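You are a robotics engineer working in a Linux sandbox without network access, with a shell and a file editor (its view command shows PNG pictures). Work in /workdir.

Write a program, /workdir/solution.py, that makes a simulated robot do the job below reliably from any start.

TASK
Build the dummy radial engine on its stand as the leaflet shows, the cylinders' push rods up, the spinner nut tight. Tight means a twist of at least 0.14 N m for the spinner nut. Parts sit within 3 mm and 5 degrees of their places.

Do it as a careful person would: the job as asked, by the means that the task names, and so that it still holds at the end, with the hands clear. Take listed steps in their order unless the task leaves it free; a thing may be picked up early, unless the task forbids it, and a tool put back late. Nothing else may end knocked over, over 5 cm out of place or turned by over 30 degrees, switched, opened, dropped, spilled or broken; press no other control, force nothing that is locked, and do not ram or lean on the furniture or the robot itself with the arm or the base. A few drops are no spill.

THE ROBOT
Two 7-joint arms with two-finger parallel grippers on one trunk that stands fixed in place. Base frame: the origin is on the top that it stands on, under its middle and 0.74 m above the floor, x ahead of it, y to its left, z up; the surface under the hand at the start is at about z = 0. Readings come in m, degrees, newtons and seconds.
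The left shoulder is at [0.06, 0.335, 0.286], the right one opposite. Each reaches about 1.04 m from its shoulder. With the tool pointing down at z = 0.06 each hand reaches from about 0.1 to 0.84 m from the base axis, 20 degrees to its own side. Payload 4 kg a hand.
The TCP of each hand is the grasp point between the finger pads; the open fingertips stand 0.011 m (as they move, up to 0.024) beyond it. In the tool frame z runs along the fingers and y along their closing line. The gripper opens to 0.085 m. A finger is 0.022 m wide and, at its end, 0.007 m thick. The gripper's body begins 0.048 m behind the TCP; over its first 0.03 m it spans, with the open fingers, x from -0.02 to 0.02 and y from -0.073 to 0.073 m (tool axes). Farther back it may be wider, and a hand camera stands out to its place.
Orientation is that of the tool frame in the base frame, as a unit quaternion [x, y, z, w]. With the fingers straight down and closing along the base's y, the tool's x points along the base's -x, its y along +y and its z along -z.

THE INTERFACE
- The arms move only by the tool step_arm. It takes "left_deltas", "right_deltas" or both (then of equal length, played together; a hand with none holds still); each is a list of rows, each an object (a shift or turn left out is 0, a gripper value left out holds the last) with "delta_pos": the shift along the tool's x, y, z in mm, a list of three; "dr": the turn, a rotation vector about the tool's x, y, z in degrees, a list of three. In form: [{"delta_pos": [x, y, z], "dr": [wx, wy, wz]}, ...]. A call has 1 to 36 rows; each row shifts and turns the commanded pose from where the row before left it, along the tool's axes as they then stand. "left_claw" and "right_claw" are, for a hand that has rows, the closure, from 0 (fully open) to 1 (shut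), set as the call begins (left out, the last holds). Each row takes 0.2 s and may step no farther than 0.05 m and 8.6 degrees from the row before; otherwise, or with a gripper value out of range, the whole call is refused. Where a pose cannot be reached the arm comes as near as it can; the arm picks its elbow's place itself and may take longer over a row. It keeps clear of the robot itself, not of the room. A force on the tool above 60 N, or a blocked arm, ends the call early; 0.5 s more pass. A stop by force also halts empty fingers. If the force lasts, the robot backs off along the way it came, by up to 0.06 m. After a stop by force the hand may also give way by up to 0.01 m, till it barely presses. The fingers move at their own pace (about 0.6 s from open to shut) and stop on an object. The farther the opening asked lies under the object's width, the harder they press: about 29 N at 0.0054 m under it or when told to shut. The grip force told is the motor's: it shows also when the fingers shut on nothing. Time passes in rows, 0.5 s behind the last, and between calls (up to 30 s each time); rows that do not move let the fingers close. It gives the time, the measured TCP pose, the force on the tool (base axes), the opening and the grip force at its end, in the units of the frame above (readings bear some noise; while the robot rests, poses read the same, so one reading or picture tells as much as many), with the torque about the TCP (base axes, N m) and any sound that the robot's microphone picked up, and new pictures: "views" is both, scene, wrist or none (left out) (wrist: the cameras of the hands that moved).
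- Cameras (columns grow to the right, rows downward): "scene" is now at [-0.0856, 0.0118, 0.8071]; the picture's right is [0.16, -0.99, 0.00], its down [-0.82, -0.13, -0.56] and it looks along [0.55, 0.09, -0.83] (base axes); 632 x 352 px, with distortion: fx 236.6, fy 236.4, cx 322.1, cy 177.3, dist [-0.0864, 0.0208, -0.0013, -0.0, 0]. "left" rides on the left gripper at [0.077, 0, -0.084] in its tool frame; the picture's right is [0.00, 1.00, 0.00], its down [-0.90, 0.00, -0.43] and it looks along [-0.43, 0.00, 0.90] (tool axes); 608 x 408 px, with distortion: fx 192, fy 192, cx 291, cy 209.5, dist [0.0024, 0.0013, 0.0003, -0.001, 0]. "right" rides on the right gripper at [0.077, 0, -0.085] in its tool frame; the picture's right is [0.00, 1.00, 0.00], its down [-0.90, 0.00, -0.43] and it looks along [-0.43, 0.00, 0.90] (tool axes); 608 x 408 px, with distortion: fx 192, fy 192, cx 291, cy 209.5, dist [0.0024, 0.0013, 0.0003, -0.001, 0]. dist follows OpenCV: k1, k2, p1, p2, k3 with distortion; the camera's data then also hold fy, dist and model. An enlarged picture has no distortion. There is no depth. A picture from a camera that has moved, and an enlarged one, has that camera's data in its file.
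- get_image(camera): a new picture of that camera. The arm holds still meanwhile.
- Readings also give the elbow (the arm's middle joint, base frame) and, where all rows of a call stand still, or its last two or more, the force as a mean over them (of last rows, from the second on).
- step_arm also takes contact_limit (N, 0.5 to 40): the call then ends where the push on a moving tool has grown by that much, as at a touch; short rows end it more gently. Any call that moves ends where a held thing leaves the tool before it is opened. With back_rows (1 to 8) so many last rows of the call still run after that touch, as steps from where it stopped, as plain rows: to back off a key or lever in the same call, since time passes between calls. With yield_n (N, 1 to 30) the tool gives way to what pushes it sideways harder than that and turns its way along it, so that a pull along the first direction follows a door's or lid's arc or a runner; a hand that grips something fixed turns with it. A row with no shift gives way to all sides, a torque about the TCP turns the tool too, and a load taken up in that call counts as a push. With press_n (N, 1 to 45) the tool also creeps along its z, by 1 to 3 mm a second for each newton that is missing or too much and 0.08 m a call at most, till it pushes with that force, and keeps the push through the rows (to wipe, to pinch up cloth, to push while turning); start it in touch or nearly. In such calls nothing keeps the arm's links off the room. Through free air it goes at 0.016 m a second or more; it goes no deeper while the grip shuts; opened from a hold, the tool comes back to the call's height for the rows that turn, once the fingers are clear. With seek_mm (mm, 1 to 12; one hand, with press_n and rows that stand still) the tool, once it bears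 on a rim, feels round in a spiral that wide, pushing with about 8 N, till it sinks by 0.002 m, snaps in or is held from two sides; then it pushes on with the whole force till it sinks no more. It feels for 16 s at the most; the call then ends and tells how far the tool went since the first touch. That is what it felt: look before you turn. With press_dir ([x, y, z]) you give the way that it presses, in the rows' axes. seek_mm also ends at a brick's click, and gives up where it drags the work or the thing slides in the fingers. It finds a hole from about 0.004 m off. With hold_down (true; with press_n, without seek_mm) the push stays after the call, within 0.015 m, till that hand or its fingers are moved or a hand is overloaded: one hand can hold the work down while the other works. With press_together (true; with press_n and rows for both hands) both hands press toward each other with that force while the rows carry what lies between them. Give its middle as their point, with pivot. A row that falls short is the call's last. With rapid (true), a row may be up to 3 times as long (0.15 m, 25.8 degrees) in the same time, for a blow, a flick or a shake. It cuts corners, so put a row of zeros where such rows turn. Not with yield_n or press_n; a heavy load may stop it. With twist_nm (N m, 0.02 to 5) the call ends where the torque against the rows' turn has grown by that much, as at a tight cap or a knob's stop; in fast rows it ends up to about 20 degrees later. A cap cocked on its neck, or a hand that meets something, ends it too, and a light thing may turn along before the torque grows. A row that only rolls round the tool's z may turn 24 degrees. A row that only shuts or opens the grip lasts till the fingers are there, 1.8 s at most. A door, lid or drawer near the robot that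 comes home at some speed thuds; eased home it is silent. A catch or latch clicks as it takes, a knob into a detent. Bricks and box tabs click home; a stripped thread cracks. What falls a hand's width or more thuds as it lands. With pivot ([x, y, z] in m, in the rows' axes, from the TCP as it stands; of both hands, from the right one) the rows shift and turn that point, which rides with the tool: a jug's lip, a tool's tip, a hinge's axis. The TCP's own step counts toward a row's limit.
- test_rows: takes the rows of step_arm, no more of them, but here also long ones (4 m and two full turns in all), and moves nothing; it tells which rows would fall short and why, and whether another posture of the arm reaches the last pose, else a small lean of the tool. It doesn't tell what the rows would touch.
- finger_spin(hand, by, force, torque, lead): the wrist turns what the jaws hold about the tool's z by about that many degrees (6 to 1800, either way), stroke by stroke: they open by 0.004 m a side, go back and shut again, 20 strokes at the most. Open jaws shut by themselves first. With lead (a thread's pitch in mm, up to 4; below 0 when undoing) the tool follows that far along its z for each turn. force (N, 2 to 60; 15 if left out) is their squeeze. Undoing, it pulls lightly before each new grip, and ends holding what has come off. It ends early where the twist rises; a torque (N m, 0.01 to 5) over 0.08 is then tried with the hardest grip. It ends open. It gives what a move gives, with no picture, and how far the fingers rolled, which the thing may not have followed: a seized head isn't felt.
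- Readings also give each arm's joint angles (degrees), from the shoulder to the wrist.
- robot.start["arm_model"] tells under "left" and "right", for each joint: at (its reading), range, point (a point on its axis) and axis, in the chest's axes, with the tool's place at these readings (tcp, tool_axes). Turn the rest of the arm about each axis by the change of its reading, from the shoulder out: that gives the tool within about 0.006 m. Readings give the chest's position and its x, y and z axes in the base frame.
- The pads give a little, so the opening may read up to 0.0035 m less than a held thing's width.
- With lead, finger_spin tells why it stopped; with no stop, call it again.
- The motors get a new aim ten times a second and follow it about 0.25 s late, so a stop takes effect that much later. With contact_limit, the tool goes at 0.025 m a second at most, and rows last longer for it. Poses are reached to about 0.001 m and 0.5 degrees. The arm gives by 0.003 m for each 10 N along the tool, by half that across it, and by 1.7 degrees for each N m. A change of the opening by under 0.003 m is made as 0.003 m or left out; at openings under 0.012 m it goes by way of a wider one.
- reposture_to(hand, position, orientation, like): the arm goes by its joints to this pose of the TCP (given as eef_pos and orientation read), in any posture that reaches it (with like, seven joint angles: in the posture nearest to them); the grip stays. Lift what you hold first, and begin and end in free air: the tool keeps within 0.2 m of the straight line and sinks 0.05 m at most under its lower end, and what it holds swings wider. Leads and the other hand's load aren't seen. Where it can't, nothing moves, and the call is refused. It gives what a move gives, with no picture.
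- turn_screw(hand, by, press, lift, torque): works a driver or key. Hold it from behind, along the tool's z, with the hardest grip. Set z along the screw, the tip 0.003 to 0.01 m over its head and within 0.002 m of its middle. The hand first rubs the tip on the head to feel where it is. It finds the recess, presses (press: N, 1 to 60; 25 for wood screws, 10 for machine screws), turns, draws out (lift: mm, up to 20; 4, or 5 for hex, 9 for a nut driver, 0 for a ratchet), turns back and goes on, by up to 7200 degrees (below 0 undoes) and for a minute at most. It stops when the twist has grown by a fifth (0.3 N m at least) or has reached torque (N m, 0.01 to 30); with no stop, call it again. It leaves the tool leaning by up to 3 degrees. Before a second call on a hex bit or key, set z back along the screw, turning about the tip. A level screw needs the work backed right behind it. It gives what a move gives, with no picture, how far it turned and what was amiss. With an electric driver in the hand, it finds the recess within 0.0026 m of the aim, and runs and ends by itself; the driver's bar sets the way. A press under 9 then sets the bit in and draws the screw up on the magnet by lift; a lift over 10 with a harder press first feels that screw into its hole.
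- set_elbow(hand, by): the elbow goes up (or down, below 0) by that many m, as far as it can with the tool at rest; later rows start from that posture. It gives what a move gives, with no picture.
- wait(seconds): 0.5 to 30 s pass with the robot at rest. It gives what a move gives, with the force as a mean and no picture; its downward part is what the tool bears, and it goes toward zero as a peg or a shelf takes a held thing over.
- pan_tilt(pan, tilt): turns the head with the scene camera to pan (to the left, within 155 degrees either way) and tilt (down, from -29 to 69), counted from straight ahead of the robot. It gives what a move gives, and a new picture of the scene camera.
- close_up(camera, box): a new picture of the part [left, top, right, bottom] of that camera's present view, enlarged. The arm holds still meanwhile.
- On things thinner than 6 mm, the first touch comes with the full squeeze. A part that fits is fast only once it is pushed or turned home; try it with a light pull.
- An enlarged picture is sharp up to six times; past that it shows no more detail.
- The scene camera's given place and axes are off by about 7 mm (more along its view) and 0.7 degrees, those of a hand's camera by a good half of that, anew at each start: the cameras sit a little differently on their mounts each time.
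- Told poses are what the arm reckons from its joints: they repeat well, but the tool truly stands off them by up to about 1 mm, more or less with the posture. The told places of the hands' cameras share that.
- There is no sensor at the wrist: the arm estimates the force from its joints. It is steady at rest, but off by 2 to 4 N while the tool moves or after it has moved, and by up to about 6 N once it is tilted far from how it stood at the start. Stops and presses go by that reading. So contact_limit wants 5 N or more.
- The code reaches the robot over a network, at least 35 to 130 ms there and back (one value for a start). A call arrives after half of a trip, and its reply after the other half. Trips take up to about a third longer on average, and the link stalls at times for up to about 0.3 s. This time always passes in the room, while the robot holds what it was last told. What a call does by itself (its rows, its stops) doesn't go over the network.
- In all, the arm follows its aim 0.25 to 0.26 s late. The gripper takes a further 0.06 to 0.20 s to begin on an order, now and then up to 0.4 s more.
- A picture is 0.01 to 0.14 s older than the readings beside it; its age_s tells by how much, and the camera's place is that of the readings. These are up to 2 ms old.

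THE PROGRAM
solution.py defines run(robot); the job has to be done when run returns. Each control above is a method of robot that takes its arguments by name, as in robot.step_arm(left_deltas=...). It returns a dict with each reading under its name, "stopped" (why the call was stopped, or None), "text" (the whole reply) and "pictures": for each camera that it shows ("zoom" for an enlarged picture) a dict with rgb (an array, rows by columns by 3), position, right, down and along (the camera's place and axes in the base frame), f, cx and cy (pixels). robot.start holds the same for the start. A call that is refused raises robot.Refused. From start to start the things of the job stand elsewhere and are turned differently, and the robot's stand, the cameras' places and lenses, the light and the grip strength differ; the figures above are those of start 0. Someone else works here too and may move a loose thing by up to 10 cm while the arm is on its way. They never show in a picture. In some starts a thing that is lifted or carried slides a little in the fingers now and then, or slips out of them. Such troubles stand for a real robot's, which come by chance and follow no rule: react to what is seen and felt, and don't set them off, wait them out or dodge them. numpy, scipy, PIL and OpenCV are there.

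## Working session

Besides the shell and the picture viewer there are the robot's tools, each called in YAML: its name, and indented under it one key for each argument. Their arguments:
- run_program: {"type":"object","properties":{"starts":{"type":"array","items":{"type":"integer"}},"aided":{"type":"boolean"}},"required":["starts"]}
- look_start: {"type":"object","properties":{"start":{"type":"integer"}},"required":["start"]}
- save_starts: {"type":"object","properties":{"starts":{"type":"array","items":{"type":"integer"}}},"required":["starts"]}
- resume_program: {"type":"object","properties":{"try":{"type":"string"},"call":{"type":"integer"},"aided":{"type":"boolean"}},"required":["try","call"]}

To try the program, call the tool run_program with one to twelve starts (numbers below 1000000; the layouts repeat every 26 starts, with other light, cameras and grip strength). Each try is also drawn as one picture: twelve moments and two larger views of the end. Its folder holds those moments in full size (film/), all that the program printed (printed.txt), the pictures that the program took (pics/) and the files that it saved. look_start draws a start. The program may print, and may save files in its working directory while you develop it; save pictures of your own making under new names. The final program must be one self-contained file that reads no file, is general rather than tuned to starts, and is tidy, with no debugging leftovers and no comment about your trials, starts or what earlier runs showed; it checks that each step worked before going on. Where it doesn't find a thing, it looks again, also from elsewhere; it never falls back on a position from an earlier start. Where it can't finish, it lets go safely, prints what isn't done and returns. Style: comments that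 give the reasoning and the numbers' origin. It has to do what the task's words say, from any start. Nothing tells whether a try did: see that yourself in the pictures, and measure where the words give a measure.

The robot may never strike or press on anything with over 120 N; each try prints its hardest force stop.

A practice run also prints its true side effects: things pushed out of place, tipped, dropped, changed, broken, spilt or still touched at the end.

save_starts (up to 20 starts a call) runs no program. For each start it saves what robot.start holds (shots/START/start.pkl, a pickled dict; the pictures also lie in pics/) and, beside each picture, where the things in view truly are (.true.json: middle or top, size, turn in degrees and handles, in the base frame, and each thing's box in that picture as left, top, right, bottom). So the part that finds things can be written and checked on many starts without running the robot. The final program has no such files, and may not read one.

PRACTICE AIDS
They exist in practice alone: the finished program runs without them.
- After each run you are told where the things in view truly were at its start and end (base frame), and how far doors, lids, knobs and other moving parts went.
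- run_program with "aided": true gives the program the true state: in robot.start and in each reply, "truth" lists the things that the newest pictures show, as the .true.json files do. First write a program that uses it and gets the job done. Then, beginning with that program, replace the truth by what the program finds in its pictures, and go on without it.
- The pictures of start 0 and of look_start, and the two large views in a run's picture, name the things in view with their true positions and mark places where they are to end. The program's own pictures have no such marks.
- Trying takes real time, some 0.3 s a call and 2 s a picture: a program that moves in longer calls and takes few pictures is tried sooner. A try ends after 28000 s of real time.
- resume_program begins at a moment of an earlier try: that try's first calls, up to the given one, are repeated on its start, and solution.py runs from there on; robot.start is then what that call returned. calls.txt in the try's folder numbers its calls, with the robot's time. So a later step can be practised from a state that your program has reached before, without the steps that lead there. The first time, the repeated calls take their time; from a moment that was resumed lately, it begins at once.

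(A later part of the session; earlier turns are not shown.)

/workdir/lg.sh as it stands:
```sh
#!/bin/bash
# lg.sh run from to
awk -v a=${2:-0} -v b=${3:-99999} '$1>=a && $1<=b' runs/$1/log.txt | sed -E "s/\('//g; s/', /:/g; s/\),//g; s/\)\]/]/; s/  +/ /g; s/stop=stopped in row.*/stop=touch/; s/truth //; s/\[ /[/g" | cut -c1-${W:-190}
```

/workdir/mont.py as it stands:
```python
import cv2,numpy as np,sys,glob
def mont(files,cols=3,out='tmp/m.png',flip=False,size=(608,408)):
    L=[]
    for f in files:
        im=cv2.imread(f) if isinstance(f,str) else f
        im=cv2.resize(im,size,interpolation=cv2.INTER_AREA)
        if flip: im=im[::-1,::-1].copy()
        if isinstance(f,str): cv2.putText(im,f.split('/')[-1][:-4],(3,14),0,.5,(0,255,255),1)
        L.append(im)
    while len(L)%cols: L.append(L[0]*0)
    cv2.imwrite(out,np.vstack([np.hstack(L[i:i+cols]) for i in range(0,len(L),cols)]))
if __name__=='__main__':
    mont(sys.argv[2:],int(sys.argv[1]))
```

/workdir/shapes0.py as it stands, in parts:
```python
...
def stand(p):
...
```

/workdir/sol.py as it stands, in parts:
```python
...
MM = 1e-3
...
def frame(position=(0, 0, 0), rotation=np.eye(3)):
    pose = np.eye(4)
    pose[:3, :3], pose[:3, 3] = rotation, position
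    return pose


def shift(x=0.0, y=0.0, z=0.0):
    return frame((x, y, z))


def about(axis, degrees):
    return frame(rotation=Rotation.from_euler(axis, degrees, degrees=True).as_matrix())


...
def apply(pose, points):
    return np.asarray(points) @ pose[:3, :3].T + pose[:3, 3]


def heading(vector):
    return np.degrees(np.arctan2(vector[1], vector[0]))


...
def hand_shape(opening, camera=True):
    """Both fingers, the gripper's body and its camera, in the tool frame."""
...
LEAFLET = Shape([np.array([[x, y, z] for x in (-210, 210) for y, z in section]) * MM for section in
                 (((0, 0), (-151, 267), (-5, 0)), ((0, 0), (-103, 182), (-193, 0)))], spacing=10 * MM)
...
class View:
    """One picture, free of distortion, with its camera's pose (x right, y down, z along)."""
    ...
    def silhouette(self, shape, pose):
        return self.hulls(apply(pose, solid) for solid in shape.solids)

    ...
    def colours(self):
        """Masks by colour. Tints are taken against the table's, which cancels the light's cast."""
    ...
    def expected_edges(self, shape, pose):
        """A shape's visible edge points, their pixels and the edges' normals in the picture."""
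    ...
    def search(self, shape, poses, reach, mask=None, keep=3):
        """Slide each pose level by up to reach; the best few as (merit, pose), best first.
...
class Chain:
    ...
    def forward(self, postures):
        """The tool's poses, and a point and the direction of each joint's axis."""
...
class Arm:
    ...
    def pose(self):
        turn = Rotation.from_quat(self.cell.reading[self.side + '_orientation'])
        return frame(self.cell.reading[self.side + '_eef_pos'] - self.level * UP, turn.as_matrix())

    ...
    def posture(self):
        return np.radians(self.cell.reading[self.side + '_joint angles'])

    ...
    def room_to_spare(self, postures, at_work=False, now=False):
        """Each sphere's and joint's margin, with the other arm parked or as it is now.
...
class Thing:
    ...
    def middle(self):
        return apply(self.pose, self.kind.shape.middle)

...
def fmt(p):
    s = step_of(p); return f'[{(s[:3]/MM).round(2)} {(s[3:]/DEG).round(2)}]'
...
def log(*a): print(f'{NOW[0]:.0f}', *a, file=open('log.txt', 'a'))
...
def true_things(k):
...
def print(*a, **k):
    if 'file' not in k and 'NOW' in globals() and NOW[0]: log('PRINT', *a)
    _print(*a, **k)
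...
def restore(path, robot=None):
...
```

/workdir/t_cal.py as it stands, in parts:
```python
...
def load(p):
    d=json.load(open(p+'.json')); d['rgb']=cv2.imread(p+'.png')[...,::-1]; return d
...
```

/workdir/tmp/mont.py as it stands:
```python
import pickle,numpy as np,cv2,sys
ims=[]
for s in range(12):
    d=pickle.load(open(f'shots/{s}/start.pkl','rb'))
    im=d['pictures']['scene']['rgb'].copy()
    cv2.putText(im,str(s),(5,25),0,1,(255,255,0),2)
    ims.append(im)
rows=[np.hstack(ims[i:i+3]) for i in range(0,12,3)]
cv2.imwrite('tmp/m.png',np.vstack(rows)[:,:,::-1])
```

View /workdir/runs/034_start231/film.png

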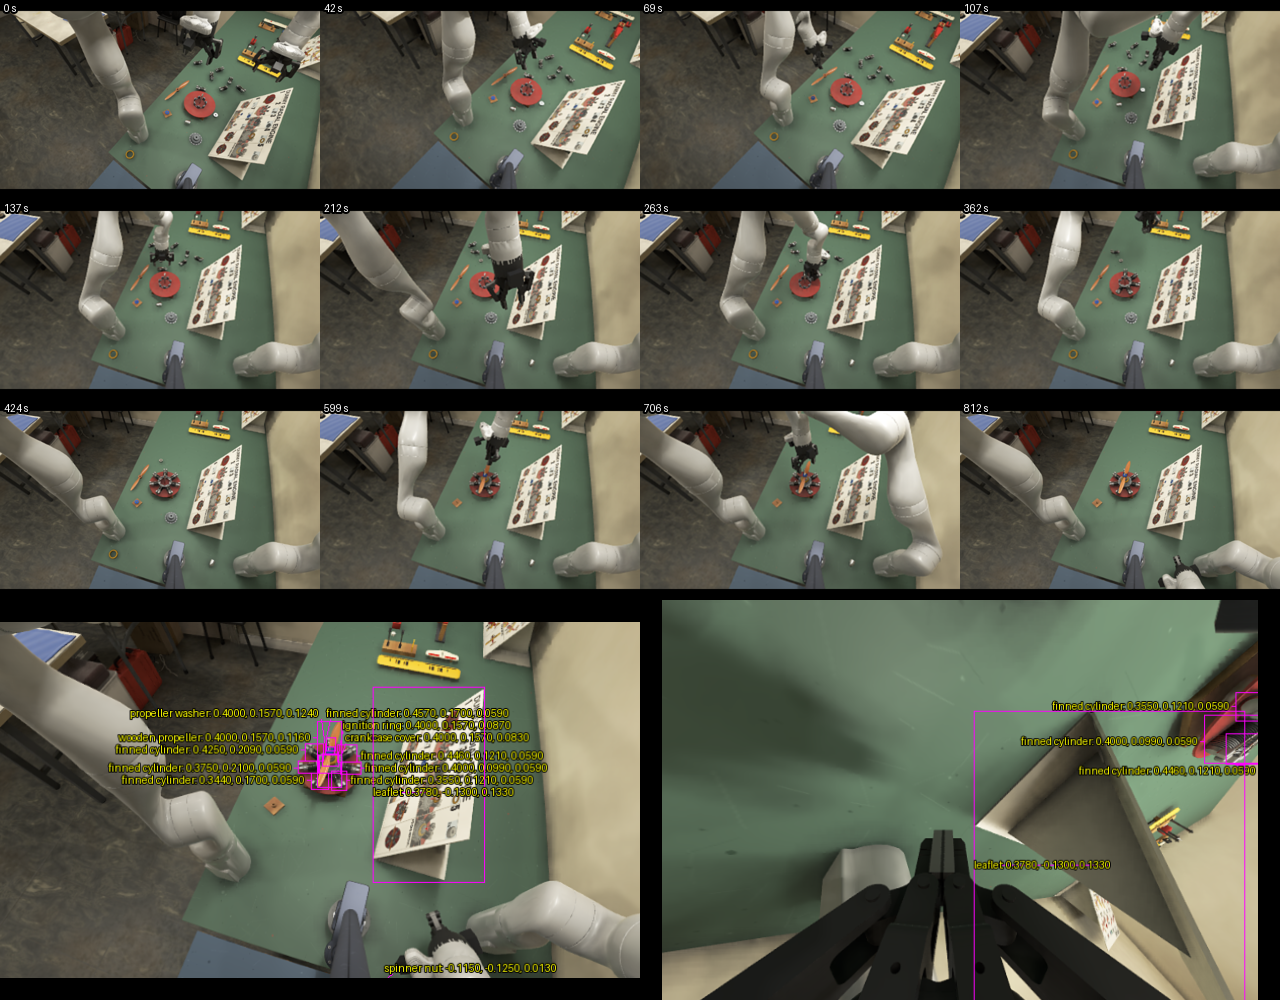

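```bash
cd /workdir && W=200 ./lg.sh 034_start227 | grep -E "PLAN|found|gone|calib|leaflet|survey" | cut -c1-175 | head -75;  W=200 ./lg.sh 034_start227 620 | head -40; cat > tmp/t.py <<'EOF'
import sys; sys.path.insert(0,'/workdir')
from sol import *
import sol; sol.log=lambda *a:None
job=restore('runs/034_start227/s325.pkl')
b=job.bench
for t in b.things: print(t.kind.name,t.middle.round(3),t.sure,round(t.merit,2))
print([p.round(3) for p,o in b.strangers]); print(job.room.leaflet.round(3), job.room.bounds)
EOF
python tmp/t.py
```

```text
3 leaflet 1.52
50 calibrated right [0.96, 0.96, 0.92, 0.87, 0.96, 0.96] [0.18 -0.85 0. ] [76.84 0.02 -85.17] [[-3.59 -2.31 -6.45] [-0.16 -0.07 0. ]] [[449.38 -207.3 44.11] [0.03 0.04 89.96]]
55 leaflet 1.16 [[29.36 37.37 0. ] [0. 0. 2.]]
55 survey 1 10
55 found 2 cylinder yaw -17 up 1.00 m 2.18 [0.354 -0.283 0.015] [cyl:3.08 spi:2.1 spi:2.0] finned c d=[-0.6 0.4 0.4] yaw -17.0 tilt 0
55 found 3 propeller yaw 1 up 1.00 m 2.02 [0.467 -0.356 0.006] [pro:2.91 cyl:1.44] wooden p d=[0.1 -0. -0. ] yaw -179.0 tilt 0
55 found 4 cylinder yaw 111 up 1.00 m 1.94 [0.243 -0.162 0.015] [cyl:2.84 cyl:2.41 cyl:2.17] finned c d=[-0.4 0.2 0.4] yaw 111.0 tilt 0
55 found 5 cylinder yaw 162 up 1.00 m 2.16 [0.239 -0.082 0.015] [cyl:3.06 spi:2.43 spi:2.35] finned c d=[-0.7 0.7 0.4] yaw 162.0 tilt 0
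55 found 6 spinner nut yaw 27 up 0.00 m 2.08 [0.671 -0.128 0.013] [spi:2.98 spi:2.83 dri:2.57] spinner d=[-0.9 -0.2 -0. ] yaw 22.0 tilt 90
55 found 7 ignition ring yaw 0 up 1.00 m 2.54 [0.793 -0.096 0.005] [ign:3.44] ignition d=[-0.8 0.2 0. ] yaw -177.0 tilt 0
55 found 8 cylinder yaw 94 up 1.00 m 2.32 [0.259 -0.382 0.015] [cyl:3.22 spi:2.12 spi:2.05] finned c d=[-0.4 -0.1 0.4] yaw 94.0 tilt 0
55 found 9 washer yaw 0 up 1.00 m 2.49 [0.644 -0.396 0.016] [was:3.19 spi:2.06 was:1.97] propelle d=[0.1 0.3 -0. ] yaw -35.0 tilt 0
55 found 10 drive hub yaw 0 up 1.00 m 2.67 [0.743 -0.363 0.006] [dri:3.57 spi:2.5 spi:2.47] drive hu d=[-0.6 0.3 0. ] yaw 96.0 tilt 0
55 found 11 cylinder yaw -141 up 1.00 m 2.14 [0.154 -0.265 0.015] [cyl:3.04 spi:2.29 spi:2.22] finned c d=[-0.3 -0. 0.4] yaw -141.0 tilt 0
55 found 12 cover yaw 0 up 1.00 m 2.41 [0.843 -0.33 0.015] [cov:3.31 cyl:1.69 spi:1.57] crankcas d=[-0.1 -0.1 0. ] yaw -172.0 tilt 0
66 survey 13 1
66 found 14 cylinder yaw -17 up 1.00 m 2.24 [0.355 -0.283 0.015] [cyl:3.14 cyl:2.67 spi:1.97] finned c d=[-0.3 0.5 0.4] yaw -17.0 tilt 0
69 survey 15 2
69 found 16 cylinder yaw 111 up 1.00 m 2.06 [0.243 -0.162 0.015] [cyl:2.96 cyl:2.95 spi:2.09] finned c d=[-0.1 -0. 0.4] yaw 111.0 tilt 0
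69 found 17 cylinder yaw 105 up 1.00 m 2.01 [0.149 -0.183 0.015] [cyl:2.91 spi:2.11 spi:1.93] finned c d=[-0.7 -0.4 0.4] yaw 106.0 tilt 0
88 survey 18 2
88 found 19 cylinder yaw 162 up 1.00 m 2.16 [0.24 -0.083 0.015] [cyl:3.06 cyl:2.94 dri:2.33] finned c d=[-0.4 0.4 0.4] yaw 162.0 tilt 0
88 found 20 cylinder yaw -159 up 1.00 m 1.71 [0.071 -0.101 0.015] [cyl:2.61 cyl:2.47 cyl:2.21] finned c d=[-0.1 -0.2 0.4] yaw -156.0 tilt 0
92 survey 21 2
92 found 22 cylinder yaw -141 up 1.00 m 2.09 [0.154 -0.265 0.015] [cyl:2.99 cyl:2.99 spi:2.1] finned c d=[-0. 0.2 0.4] yaw -141.0 tilt 0
92 found 23 None [-0.089 -0.123 0.012] [] long win d=[29.1 -115.6 -5. ] yaw 0.0 tilt 0
101 survey 24 1
101 found 25 None [-0.121 -0.138 0.012] [ign:1.02] finned c d=[-192.3 -36.7 -3. ] yaw -156.0 tilt 0
106 survey 26 2
106 found 27 cylinder yaw 106 up 1.00 m 2.09 [0.15 -0.183 0.015] [cyl:2.99 cyl:2.49 spi:2.09] finned c d=[-0.2 -0.4 0.4] yaw 106.0 tilt 0
106 found 28 None [-0.101 -0.137 0.012] [ign:1.23] long win d=[16.6 -129.6 -5. ] yaw 0.0 tilt 0
110 survey 29 4
110 found 30 cylinder yaw -156 up 1.00 m 2.08 [0.071 -0.101 0.015] [cyl:2.98 cyl:2.62 spi:2.09] finned c d=[0.1 0.1 0.4] yaw -156.0 tilt 0
110 found 31 None [-0.12 -0.111 0.012] [] long win d=[-2.2 -104.5 -5. ] yaw 0.0 tilt 0
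110 found 32 None [0.064 0.106 0.012] [spi:1.75 spi:1.66 cyl:1.57] finned c d=[-6.5 207.3 -3. ] yaw -156.0 tilt 0
110 found 33 None [-0.18 -0.099 0.012] [] tail fin d=[28.6 -53.7 -24. ] yaw 0.0 tilt 0
110 PLAN cylinder right [0.355 -0.283 0.015] span 63 leans [30.] open 79 cost 142 fetch drawn
123 survey 34 1
123 found 35 cylinder yaw -19 up 1.00 m 2.23 [0.291 -0.27 0.015] [cyl:3.13 spi:2.14 spi:2.02] finned c d=[-0.7 -0.1 0.4] yaw -19.0 tilt 0
123 PLAN cylinder right [0.291 -0.27 0.015] span 26 leans [-15.] open 42 cost 38 
133 survey 36 1
133 found 37 cylinder yaw -19 up 1.00 m 2.39 [0.291 -0.27 0.015] [cyl:3.44 cyl:3.09 spi:2.21] finned c d=[-0.7 -0.1 0.4] yaw -19.0 tilt 0
158 PLAN cylinder right [0.15 -0.183 0.015] span 26 leans [-30.] open 42 cost 61 
167 survey 40 1
167 found 41 cylinder yaw 106 up 1.00 m 2.03 [0.15 -0.183 0.015] [cyl:3.08 spi:2.49 spi:2.44] finned c d=[0. -0.4 0.4] yaw 106.0 tilt 0
192 PLAN cylinder right [0.259 -0.382 0.015] span 26 leans [-45.] open 42 cost 81 
201 survey 44 1
201 PLAN cylinder right [0.243 -0.162 0.015] span 26 leans [0.] open 42 cost 85 fetch 
216 survey 45 1
216 found 46 cylinder yaw 111 up 1.00 m 2.26 [0.243 -0.162 0.015] [cyl:3.31 cyl:2.96 spi:1.95] finned c d=[-0. -0.1 0.4] yaw 111.0 tilt 0
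247 PLAN cylinder right [0.63 -0.24 0.015] span 26 leans [0.] open 42 cost 18 
259 survey 48 1
259 found 49 cylinder yaw 111 up 1.00 m 2.51 [0.63 -0.24 0.015] [cyl:3.56 cyl:3.18 spi:2.16] finned c d=[0. 0.1 0.4] yaw 111.0 tilt 0
281 PLAN cylinder right [0.154 -0.265 0.015] span 26 leans [30.] open 42 cost 106 fetch 
290 survey 52 1
290 found 53 cylinder yaw -142 up 1.00 m 2.39 [0.154 -0.265 0.015] [cyl:3.44 cyl:3.06 spi:2.01] finned c d=[0.2 0. 0.4] yaw -141.0 tilt 0
326 PLAN cylinder right [0.63 -0.27 0.015] span 26 leans [0.] open 42 cost 13 
329 survey 55 1
329 found 56 cylinder yaw -96 up 1.00 m 2.45 [0.63 -0.27 0.015] [cyl:3.5 cyl:3.15 spi:1.99] finned c d=[-0.1 -0.5 0.4] yaw -96.0 tilt 0
350 PLAN cylinder right [0.071 -0.101 0.015] span 26 leans [60.] open 42 cost 137 fetch 
361 survey 59 1
361 found 60 cylinder yaw -156 up 1.00 m 2.43 [0.071 -0.101 0.015] [cyl:3.48 cyl:2.79 spi:2.26] finned c d=[-0.4 0.3 0.4] yaw -156.0 tilt 0
395 PLAN cylinder right [0.15 0.21 0.015] span 26 leans [0.] open 42 cost 18 
405 PLAN cylinder right [0.15 0.21 0.015] span 26 leans [0.] open 42 cost 43 
414 PLAN cylinder right [0.15 0.21 0.015] span 26 leans [0.] open 42 cost 68 
424 PLAN cylinder right [0.15 0.21 0.015] span 26 leans [0.] open 42 cost 74 fetch 
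433 PLAN cylinder right [0.15 0.21 0.015] span 26 leans [0.] open 42 cost 93 
442 PLAN cylinder right [0.15 0.21 0.015] span 63 leans [0.] open 79 cost 97 fetch 
450 PLAN cylinder right [0.15 0.21 0.015] span 26 leans [0.] open 42 cost 99 fetch 
476 survey 62 1
476 found 63 cylinder yaw -156 up 1.00 m 2.28 [0.15 0.21 0.015] [cyl:3.33 cyl:2.67 spi:2.22] finned c d=[-0.4 -0. 0.4] yaw -156.0 tilt 0
492 PLAN cylinder right [0.21 0.24 0.015] span 26 leans [0.] open 42 cost 18 
506 survey 65 2
506 found 66 cylinder yaw -156 up 1.00 m 2.54 [0.211 0.24 0.015] [cyl:3.59 cyl:3.24 spi:2.08] finned c d=[-0.5 -0.1 0.4] yaw -156.0 tilt 0
506 found 67 None [0.267 0.134 0.012] [cyl:1.18 cov:1.18 cyl:1.18] finned c d=[56.4 -105.9 -3. ] yaw -156.0 tilt 0
625 depth [[-0.19 -0.05 0. ] [0.11 0.01 -0.11]] [-0.2 -0.7 5.6] True
628 FITTED 87 cylinder 0.87 [[-0.28 -0.22 0.12] [-0.24 -0.12 0.54]] finned c d=[0.2 0.2 0.3] yaw 39.0 tilt 0
634 survey 88 0
640 head 0.56 [-9.4 16.6 -0. ]
640 survey 89 1
640 found 90 None [-0.12 -0.138 0.012] [ign:1.02] finned c d=[-359.9 -54.8 -3. ] yaw 162.0 tilt 0
648 survey 91 0
660 survey 92 5
660 found 93 None [-0.141 -0.161 0.012] [ign:2.07] finned c d=[-381. -77.5 -3. ] yaw 162.0 tilt 0
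660 found 94 None [-0.233 -0.124 0.012] [cyl:1.1 cyl:0.97] finned c d=[-473.2 -41.1 -3. ] yaw 162.0 tilt 0
660 found 95 None [-0.192 -0.234 0.012] [cyl:1.31 cyl:1.2 cyl:1.11] finned c d=[-431.5 -150.5 -3. ] yaw 162.0 tilt 0
660 found 96 None [-0.141 -0.16 0.012] [ign:2.06] finned c d=[-380.6 -77. -3. ] yaw 162.0 tilt 0
660 found 97 None [-0.312 -0.137 0.012] [dri:2.36 spi:2.24 spi:2.15] finned c d=[-551.5 -53.9 -3. ] yaw 162.0 tilt 0
660 found 98 drive hub yaw 0 up 1.00 m 1.52 [-0.311 -0.137 0.006] [dri:2.42 spi:2.29 spi:2.16] finned c d=[-551.3 -54.5 -9. ] yaw 162.0 tilt 0
660 found 99 None [-0.235 -0.122 0.012] [cyl:1.07] finned c d=[-474.9 -39. -3. ] yaw 162.0 tilt 0
672 survey 100 0
676 survey 101 1
676 found 102 None [0.656 0.057 0.012] [cyl:1.75 cyl:1.74 cyl:1.71] spinner d=[-15.5 185.4 -1. ] yaw 22.0 tilt 90
689 survey 103 2
689 found 104 None [-0.118 -0.147 0.012] [ign:1.08] tail fin d=[91.3 -101.6 -24. ] yaw 0.0 tilt 0
689 found 105 drive hub yaw 93 up 0.00 m 1.55 [-0.455 0.045 0.013] [dri:1.93 spi:1.86 spi:1.65] tailplan d=[-235.4 -32.9 -3. ] yaw 0.0 tilt 0
689 found 106 spinner nut yaw 91 up 0.00 m 1.51 [-0.414 0.06 0.013] [spi:2.41 dri:2.26 spi:2.04] tailplan d=[-193.7 -18.4 -3. ] yaw 0.0 tilt 0
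689 PRINT Not finished: no cylinder can be found and reached. Still to be fitted: cylinder, cover, ignition ring, drive hub, propeller, washer, spinner nut.
propeller [ 0.467 -0.356  0.006] True 2.02
spinner nut [ 0.671 -0.128  0.013] True 2.08
ignition ring [ 0.793 -0.096  0.005] True 2.54
washer [ 0.644 -0.396  0.016] True 2.49
drive hub [ 0.743 -0.363  0.006] True 2.67
cover [ 0.843 -0.33   0.015] True 2.41
cylinder [ 0.24  -0.083  0.015] True 2.16
[array([0.064, 0.106, 0.012]), array([-0.18 , -0.099,  0.012]), array([0.267, 0.134, 0.012]), array([-0.12 , -0.138,  0.012])]
[[-0.982  0.191  0.     0.449]
 [-0.191 -0.982  0.    -0.068]
 [ 0.     0.     1.    -0.   ]
 [ 0.     0.     0.     1.   ]] [[-0.47 -0.48]
 [ 1.    0.44]]
```

```bash
cd /workdir && cat > tmp/t_leaf.py <<'EOF'
import sys,glob,re; sys.path.insert(0,'/workdir')
from sol import *
import sol; sol.log=lambda *a:None
for d in sorted(glob.glob('runs/'+sys.argv[1]+'_*')):
    k=int(d.split('start')[1]); ss=sorted(glob.glob(d+'/s*.pkl'))
    if not ss: continue
    job=restore(ss[0]); lf=true_things(k)[1]
    T=frame(np.r_[lf['centre'][:2],0])@about('z',lf['yaw']+180)@shift(y=.0965)
    L=[l.strip() for l in open(d+'/log.txt') if ' leaflet ' in l and 'found' not in l]
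    print(d[5:],fmt(inv(T)@job.room.leaflet),'|',' '.join(re.sub(r' +',' ',l.split('leaflet')[1]) for l in L))
EOF
python tmp/t_leaf.py '03[34]' | sed -E 's/ +/ /g'; cat t_room2.py; ls runs/034_start227/pics | head -30
```

```text
033_start10 [[ 5.36 3.05 -0. ] [ 0. 0. -3.]] | 1.48 1.73 [[-6.12 10.94 -0. ] [ 0. 0. -3.]]
033_start11 [[ 7.14 3.73 -0. ] [ 0. 0. -2.]] | 1.28 1.69 [[-13.1 -0.58 0. ] [0. 0. 0.]]
033_start13 [[12.7 33.85 -0. ] [ 0. 0. -0.]] | 1.53 1.27 [[ 6.31 23.24 0. ] [ 0. 0. -0.]]
033_start14 [[-1.5 4.39 -0. ] [0. 0. 0.5]] | 1.59 1.44 [[-4.69 3.28 0. ] [0. 0. 1.]]
033_start16 [[10.46 9.76 0. ] [ 0. 0. -4.]] | 1.47 1.7 [[-11.4 12.81 0. ] [ 0. 0. -3.]]
033_start20 [[ 6.85 10.92 -0. ] [ 0. 0. -0.]] | 1.5 1.26 [[ 3.74 16.51 0. ] [0. 0. 1.]]
033_start21 [[ 3.39 4.63 -0. ] [ 0. 0. -1.]] | 1.41 1.77 [[-4.63 2.14 0. ] [ 0. 0. -2.]]
033_start22 [[ 8.78 8.02 -0. ] [ 0. 0. -3.]] | 1.3 1.58 [[-12.99 17.41 0. ] [ 0. 0. -4.]]
033_start23 [[ 0.03 5.01 -0. ] [0. 0. 0.5]] | 1.63 1.47 [[-2.01 3.13 0. ] [0. 0. 1.]]
033_start24 [[3.95 2.39 0. ] [ 0. 0. -2.]] | 1.56 1.52 [[-2.68 6.82 0. ] [ 0. 0. -1.]]
033_start25 [[1.3 3.11 0. ] [ 0. 0. -1.]] | 1.4 1.4 [[-11.58 -0.55 0. ] [ 0. 0. -0.]]
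033_start9 [[-1.77 3.33 -0. ] [0. 0. 1.]] | 1.56 1.64 [[-4.74 1.5 0. ] [0. 0. 1.]]
034_start208 [[ 3.48 10.6 -0. ] [ 0. 0. -1.5]] | 1.4
034_start210 [[13.02 7.36 -0. ] [0. 0. 0.]] | 1.51
034_start212 [[-1.03 6.22 0. ] [0. 0. 1.5]] | 1.56 1.47 [[1.93 7.49 0. ] [0. 0. 1.]]
034_start218 [[-0.33 5.17 -0. ] [0. 0. 1.]] | 1.34 1.7 [[ 1.3 -3.34 0. ] [0. 0. 1.]]
034_start219 [[ 2.68 7.31 -0. ] [ 0. 0. -1.]] | 1.38 1.63 [[-11.54 -4.85 0. ] [ 0. 0. -2.]]
034_start220 [[ 9.71 19.67 -0. ] [ 0. 0. -1.]] | 1.5 1.36 [[-0.12 11.54 0. ] [ 0. 0. -1.]]
034_start223 [[-5.92 6.94 0. ] [0. 0. 2.]] | 1.25 1.65 [[ 2.7 -4.69 0. ] [0. 0. 3.]]
034_start225 [[-7.22 12.63 0. ] [0. 0. 1.]] | 1.52
034_start227 [[19.6 53.86 -0. ] [0. 0. 2.]] | 1.52 1.16 [[29.36 37.37 0. ] [0. 0. 2.]]
034_start230 [[-3.04 4.73 -0. ] [0. 0. 1.5]] | 1.53 1.64 [[ 7.19 -2.43 0. ] [ 0. 0. -0.]]
034_start231 [[3.19 5.4 0. ] [ 0. 0. -1.]] | 1.57 1.53 [[ 1.75 13.59 0. ] [ 0. 0. -0.]]
034_start232 [[ 3.65 3.64 -0. ] [ 0. 0. -1.]] | 1.51 1.52 [[-4.14 5.76 0. ] [0. 0. 0.]]
import sys, json, glob
from sol import *
from mont import mont
def pic(f):
    d=json.load(open(f[:-4]+'.json')); d['rgb']=cv2.imread(f)[...,::-1]
    return d
run=sys.argv[1]
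ims=[]
fs=sorted(glob.glob(f'runs/{run}/pics/00?_scene.png'))
print(json.load(open(fs[0][:-4]+'.json')))
for f in fs[:6]:
    d=pic(f); d.setdefault('f',d.get('fx')); v=View(d)
    im=v.rgb[...,::-1].copy(); im[v.colours['table']]=(0,255,0); im[v.colours['red']]=(0,0,255); ims.append(im)
    l=np.log(v.rgb.astype(float)+4); t=l[...,::2]-l[...,1:2]; print(np.median(t[v.colours['table']],0))
mont(ims,3,size=(632,352))
000_left.json
000_left.png
000_right.json
000_right.png
000_scene.json
000_scene.png
001_scene.json
001_scene.png
002_scene.json
002_scene.png
006_zoom.json
006_zoom.png
009_zoom.json
009_zoom.png
012_zoom.json
012_zoom.png
015_zoom.json
015_zoom.png
017_zoom.json
017_zoom.png
020_zoom.json
020_zoom.png
022_right.json
022_right.png
023_right.json
023_right.png
024_zoom.json
024_zoom.png
026_zoom.json
026_zoom.png
```

View /workdir/runs/034_start227/v001_survey.jpg

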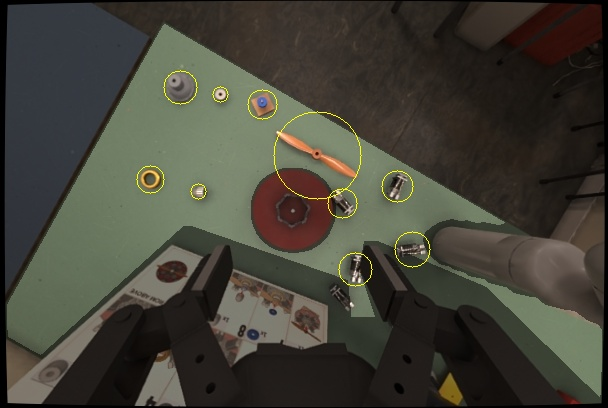

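```bash
cd /workdir && cat > tmp/t_leaf2.py <<'EOF'
import sys,glob,re,json,time; sys.path.insert(0,'/workdir')
from sol import *
import sol; sol.log=lambda *a:None
def pic(f):
    d=json.load(open(f[:-4]+'.json')); d['rgb']=cv2.imread(f)[...,::-1]; d.setdefault('f',d.get('fx')); return d
from mont import mont
ims=[]
for d in sorted(glob.glob('runs/'+sys.argv[1]+'_*')):
    k=int(d.split('start')[1]); ss=sorted(glob.glob(d+'/s*.pkl'))
    job=restore(ss[0]); lf=true_things(k)[1]; arm=job.builder
    T=frame(np.r_[lf['centre'][:2],0])@about('z',lf['yaw']+180)@shift(y=.0965)
    f=[f for f in sorted(glob.glob(d+f'/pics/*_{arm.side}.png'))][1]
    v=View(pic(f),arm.offset,arm.correction); v.tool=frame(arm.offset)@v.told@inv(arm.mount); v.screens=[(hand_shape(.085,camera=False),v.tool)]
    hid=v.silhouette(*v.screens[0])>0
    mask=np.where(hid,.5,~v.colours['table'])
    rng=np.random.default_rng(k); g=T@shift(*rng.uniform(-.016,.016,2))@about('z',rng.uniform(-3,3))
    t=time.time(); pose=g
    for step in 12*MM,4*MM:
        poses=[pose@shift(x*step,y*step)@about('z',a*step/MM/6) for x,y,a in product(range(-2,3),range(-2,3),range(-2,3))]
        r=v.search(LEAFLET,poses,0,mask,keep=1)
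        if r: m,pose=r[0]
    print(d[5:],fmt(inv(T)@g),'->',r and (fmt(inv(T)@pose),round(m,2)),round(time.time()-t,1))
    im=v.rgb[...,::-1].copy()
    for P,c in (T,(0,255,255)),(pose,(255,0,255)):
        for u in v.expected_edges(LEAFLET,P)[1]: cv2.circle(im,tuple(np.clip(u,-999,9999).round().astype(int)),1,c,-1)
    cv2.putText(im,d[5:],(3,14),0,.5,(0,255,255),1); ims.append(im)
mont(ims[:9],3)
EOF
python tmp/t_leaf2.py '034' | sed -E 's/ +/ /g'
```

```text
034_start208 [[14.54 5.82 0. ] [ 0. 0. -1.75]] -> [] 0.1
034_start210 [[7.1 5.88 0. ] [ 0. 0. -0.51]] -> [] 0.1
034_start212 [[ 2.32 -6.56 0. ] [ 0. 0. -0.11]] -> ('[[-4.77 4.25 0. ] [0. 0. 2.56]]', 1.45) 0.5
034_start218 [[15.38 3.14 0. ] [0. 0. 1.79]] -> ('[[3.38 2.77 0. ] [ 0. 0. -0.21]]', 1.75) 0.4
034_start219 [[ 6.02 -6.61 0. ] [0. 0. 1.87]] -> ('[[-2.37 5.12 -0. ] [0. 0. 0.54]]', 1.7) 0.5
034_start220 [[ 12.5 -10.22 0. ] [0. 0. 2.38]] -> ('[[ 6.44 14.29 -0. ] [ 0. 0. -0.96]]', 1.33) 0.4
034_start223 [[12.38 -2.89 0. ] [0. 0. 1.05]] -> ('[[-1.36 4.02 -0. ] [0. 0. 0.39]]', 1.81) 0.5
034_start225 [[ 3.28 -2.15 0. ] [0. 0. 2.99]] -> [] 0.1
034_start227 [[-0.1 -0.31 0. ] [ 0. 0. -1.96]] -> ('[[17.63 25.1 -0. ] [ 0. 0. -3.29]]', 0.84) 0.2
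034_start230 [[-15.74 0.51 0. ] [0. 0. 2.48]] -> ('[[-0.58 2.71 0. ] [0. 0. 0.48]]', 1.75) 0.5
034_start231 [[ 1.53 11.86 0. ] [ 0. 0. -2.07]] -> ('[[1.68 2.28 0. ] [ 0. 0. -0.74]]', 1.58) 0.5
034_start232 [[2.55 5.38 0. ] [0. 0. 0.31]] -> ('[[-3.38 4.95 0. ] [0. 0. 0.97]]', 1.59) 0.5
```

View /workdir/tmp/m.png

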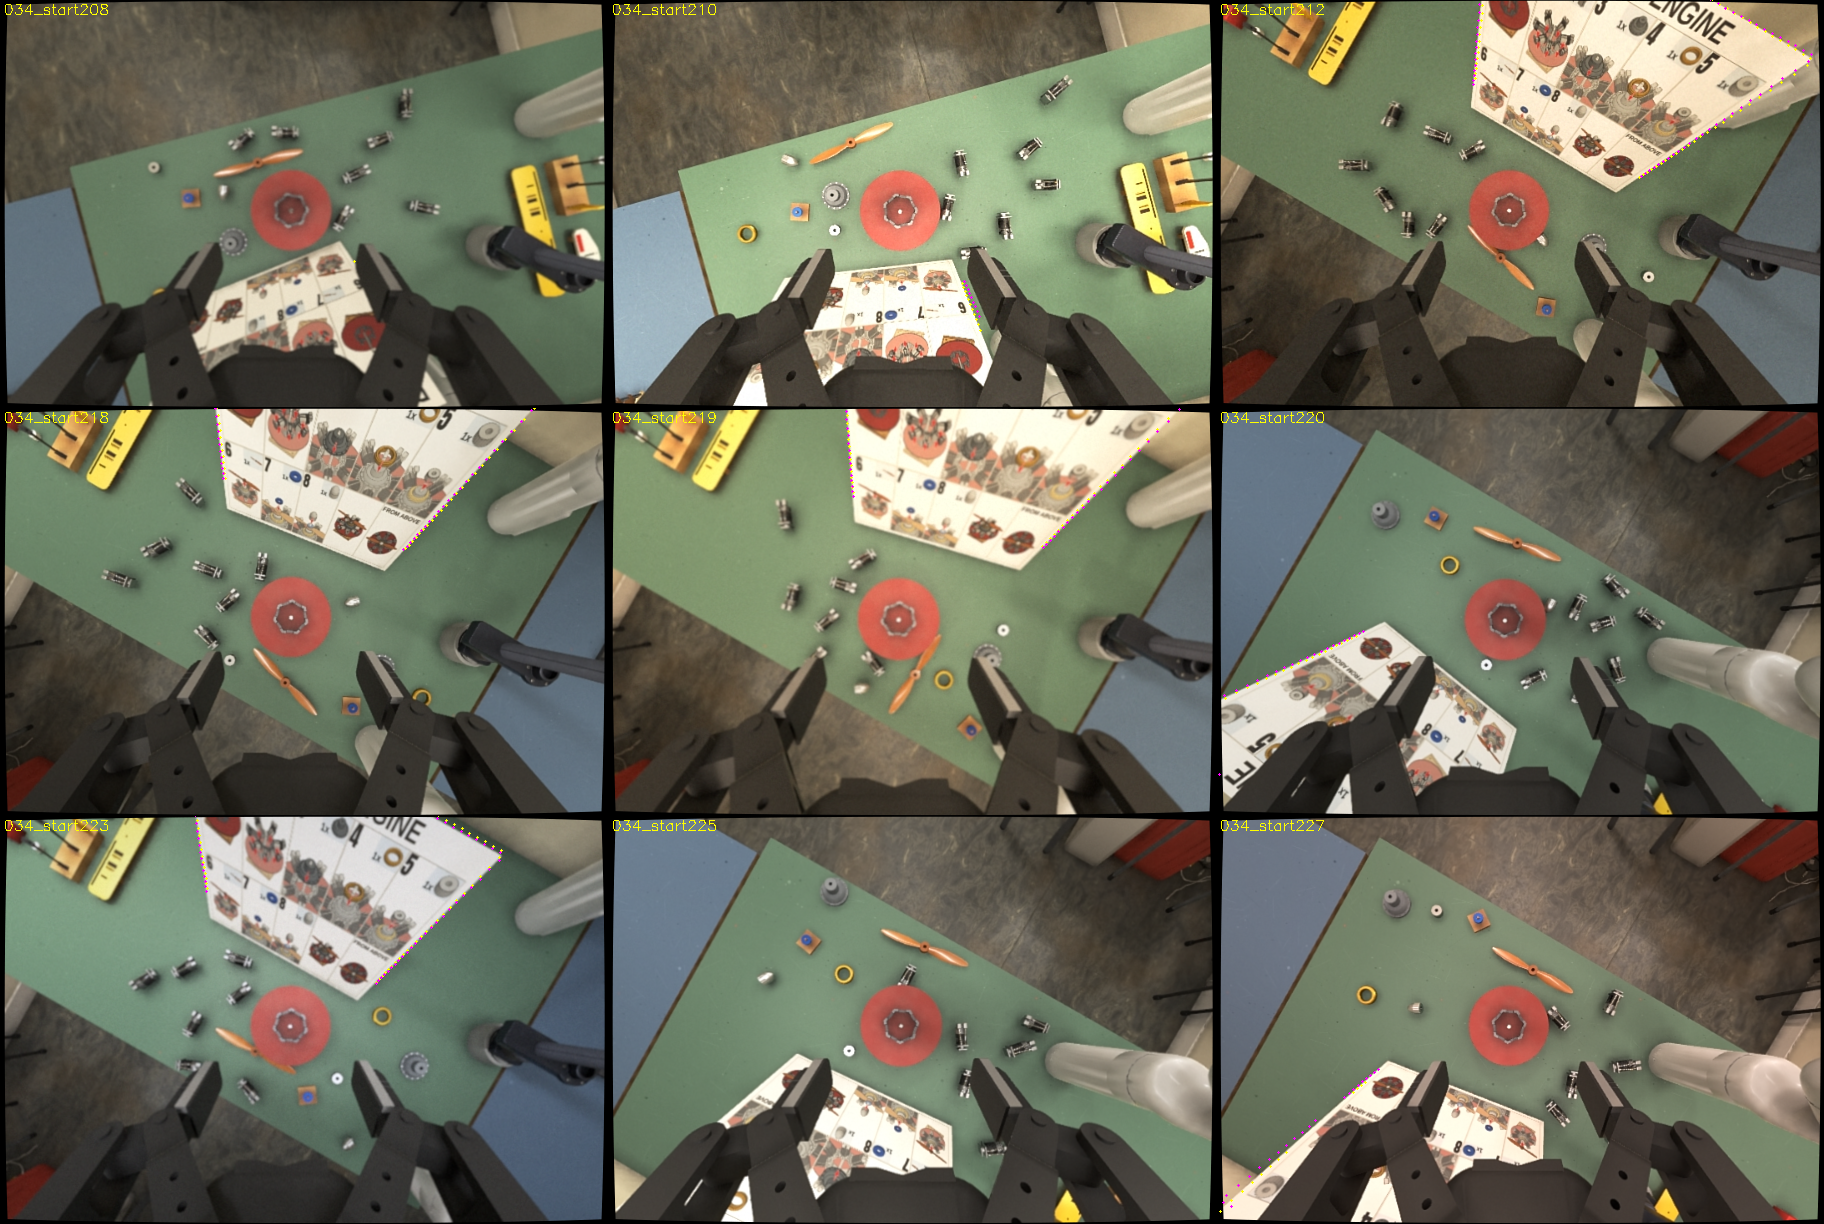

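```bash
cd /workdir && cat > tmp/t.py <<'EOF'
import sys; sys.path.insert(0,'/workdir')
from sol import *
import sol; sol.log=lambda *a:None
for n in 396,398,402,404:
    job=restore(f'runs/034_start231/s{n}.pkl'); arm=job.cell.arms[1]
    T,J,_=arm.chain.forward(arm.posture[None]); print(np.degrees(arm.posture).round(), J[0,[1,3,5]].round(3).tolist(), T[0,:3,3].round(3))
    print(arm.room_to_spare(arm.posture[None],now=True).round(3))
print(job.room.bounds, job.room.table.round(2))
EOF
python tmp/t.py; tail -32 runs/034_start231/calls.txt | cut -c1-250 | head -20; ls runs/034_start231/film; python mont.py 2 runs/034_start231/pics/001_scene.png runs/034_start231/pics/002_scene.png runs/034_start231/pics/000_scene.png $(ls runs/034_start231/film/* | tail -1)
```

```text
[  15.  -48. -142.  136.   16.   50. -149.] [[0.061, -0.335, 0.286], [-0.241, -0.428, 0.563], [-0.228, -0.291, 0.281]] [ 0.016 -0.186  0.122]
[[ 0.053  0.034  0.016 -0.003  0.046  0.081  0.115  0.149  0.088  0.083  0.06   0.018  0.081  0.028  0.087  0.034  0.056  0.053  2.723  1.288  0.499  0.096
   2.705  0.695  0.391]]
[  16.  -44. -139.  135.   18.   54. -147.] [[0.061, -0.335, 0.286], [-0.217, -0.427, 0.588], [-0.227, -0.285, 0.308]] [ 0.018 -0.184  0.148]
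[[ 0.053  0.035  0.016 -0.002  0.048  0.084  0.119  0.155  0.084  0.075  0.061  0.019  0.086  0.028  0.087  0.035  0.082  0.069  2.704  1.37   0.553  0.098
   2.679  0.77   0.421]]
[  13.  -48. -148.  136.   19.   49. -154.] [[0.061, -0.335, 0.286], [-0.246, -0.416, 0.562], [-0.229, -0.299, 0.271]] [ 0.012 -0.188  0.111]
[[0.057 0.041 0.025 0.009 0.053 0.082 0.112 0.141 0.089 0.086 0.06  0.018 0.07  0.027 0.086 0.034 0.045 0.042 2.763 1.283 0.403 0.094 2.658 0.675 0.297]]
[  16.  -45. -141.  136.   17.   52. -148.] [[0.061, -0.335, 0.286], [-0.224, -0.428, 0.581], [-0.227, -0.29, 0.299]] [ 0.017 -0.186  0.139]
[[ 0.053  0.034  0.015 -0.003  0.046  0.081  0.116  0.15   0.084  0.077  0.06   0.017  0.085  0.027  0.086  0.034  0.073  0.068  2.707  1.346  0.527  0.093
   2.684  0.74   0.398]]
[[-1.29 -0.4 ]
 [ 0.12  0.5 ]] [[-1. -0.  0.  0.]
 [ 0. -1.  0.  0.]
 [ 0.  0.  1.  0.]
 [ 0.  0.  0.  1.]]
391 745.1 s reposture_to
392 749.4 s reposture_to
393 757.1 s reposture_to
394 758.1 s step_arm
395 760.6 s wait
396 761.6 s step_arm
397 764.1 s wait
398 765.2 s step_arm
399 767.8 s wait
400 769.0 s step_arm
401 770.5 s reposture_to
402 772.3 s step_arm
403 774.9 s wait
404 776.0 s step_arm
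405 778.5 s wait
406 779.8 s step_arm
407 782.3 s wait
408 783.3 s step_arm
409 784.8 s reposture_to
410 785.8 s step_arm
00_0s.png
01_42s.png
02_69s.png
03_107s.png
04_137s.png
05_212s.png
06_263s.png
07_362s.png
08_424s.png
09_599s.png
10_706s.png
11_812s.png
```

View /workdir/tmp/m.png

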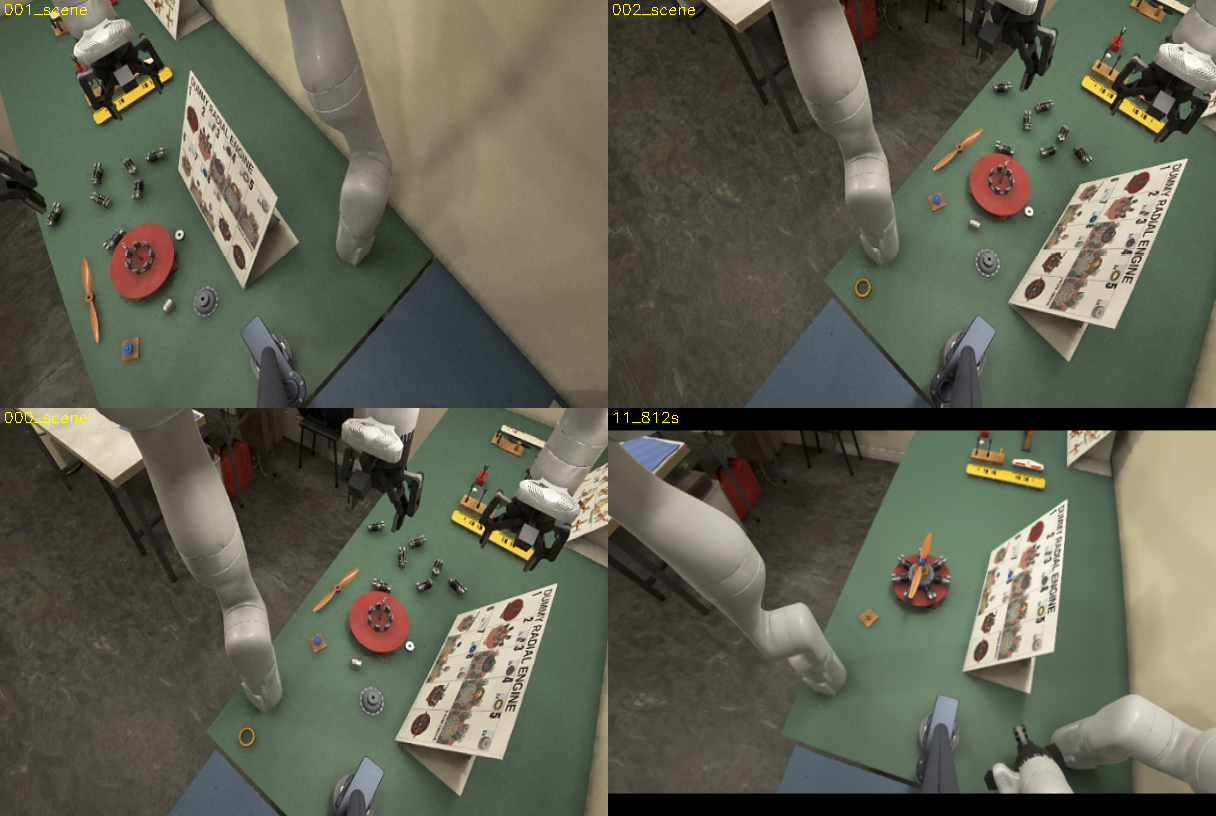

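```bash
cd /workdir && cat > tmp/t.py <<'EOF'
import sys,glob; sys.path.insert(0,'/workdir')
from sol import *
import sol; sol.log=lambda *a:None
for d in sorted(glob.glob('runs/028*')+glob.glob('runs/03[34]*')):
    ss=sorted(glob.glob(d+'/s*.pkl'))
    if not ss: continue
    job=restore(ss[0]); r=job.room; s=apply(inv(r.table),r.stand[:3,3])
    print(d[5:],int(d.split('start')[1])%26,'wall',round(r.bounds[1,1]-s[1],3),'front',round(s[1]-r.bounds[0,1],3),'turn',round(heading((inv(r.table)@r.stand)[:3,0])-90,1),'arms',[round(r.bounds[1,1]-a.chain.points[1]@r.table[:3,1],3) for a in job.cell.arms],job.builder.side)
EOF
python tmp/t.py | sed 's/np.float64//g'
```

```text
028_start1 1 wall 0.677 front 0.263 turn -0.2 arms [(0.805), (0.135)] left
028_start18 18 wall 0.667 front 0.243 turn 0.4 arms [(0.795), (0.124)] left
028_start3 3 wall 0.648 front 0.252 turn 0.1 arms [(0.825), (0.155)] left
028_start4 4 wall 0.647 front 0.263 turn -0.1 arms [(0.825), (0.155)] left
028_start41 15 wall 0.657 front 0.243 turn 0.1 arms [(0.785), (0.115)] left
028_start45 19 wall 0.647 front 0.253 turn -0.5 arms [(0.105), (0.775)] right
028_start5 5 wall 0.668 front 0.252 turn -0.1 arms [(0.845), (0.175)] left
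028_start54 2 wall 0.652 front 0.253 turn -0.1 arms [(0.251), (0.725)] left
028_start6 6 wall 0.657 front 0.253 turn 0.1 arms [(0.786), (0.115)] left
028_start64 12 wall 0.677 front 0.243 turn 0.0 arms [(0.135), (0.805)] right
028_start7 7 wall 0.667 front 0.253 turn -0.1 arms [(0.845), (0.175)] left
028_start8 8 wall 0.647 front 0.253 turn 0.1 arms [(0.825), (0.155)] left
033_start10 10 wall 0.656 front 0.254 turn -0.4 arms [(0.835), (0.165)] left
033_start11 11 wall 0.657 front 0.273 turn 0.2 arms [(0.785), (0.115)] left
033_start13 13 wall 0.643 front 0.253 turn 0.0 arms [(0.1), (0.771)] right
033_start14 14 wall 0.661 front 0.258 turn 0.1 arms [(0.836), (0.166)] left
033_start16 16 wall 0.657 front 0.263 turn -0.1 arms [(0.835), (0.165)] left
033_start20 20 wall 0.656 front 0.244 turn 0.4 arms [(0.165), (0.836)] right
033_start21 21 wall 0.651 front 0.265 turn -1.1 arms [(0.786), (0.115)] left
033_start22 22 wall 0.667 front 0.273 turn 0.0 arms [(0.845), (0.175)] left
033_start23 23 wall 0.651 front 0.248 turn -0.2 arms [(0.832), (0.161)] left
033_start24 24 wall 0.667 front 0.243 turn -0.6 arms [(0.845), (0.175)] left
033_start25 25 wall 0.667 front 0.253 turn -0.2 arms [(0.795), (0.124)] left
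033_start9 9 wall 0.647 front 0.253 turn -0.0 arms [(0.825), (0.155)] left
034_start208 0 wall 0.653 front 0.257 turn 0.2 arms [(0.253), (0.731)] left
034_start210 2 wall 0.645 front 0.267 turn -0.3 arms [(0.244), (0.718)] left
034_start212 4 wall 0.642 front 0.245 turn 0.7 arms [(0.818), (0.147)] left
034_start218 10 wall 0.658 front 0.252 turn 0.1 arms [(0.835), (0.165)] left
034_start219 11 wall 0.643 front 0.273 turn -0.1 arms [(0.771), (0.1)] left
034_start220 12 wall 0.658 front 0.252 turn -0.1 arms [(0.115), (0.785)] right
034_start223 15 wall 0.643 front 0.262 turn 0.1 arms [(0.771), (0.1)] left
034_start225 17 wall 0.647 front 0.263 turn -0.1 arms [(0.105), (0.776)] right
034_start227 19 wall 0.647 front 0.273 turn -0.0 arms [(0.105), (0.775)] right
034_start230 22 wall 0.648 front 0.262 turn -0.3 arms [(0.829), (0.159)] left
034_start231 23 wall 0.657 front 0.243 turn -0.0 arms [(0.835), (0.165)] left
034_start232 24 wall 0.647 front 0.253 turn -0.0 arms [(0.825), (0.155)] left
```

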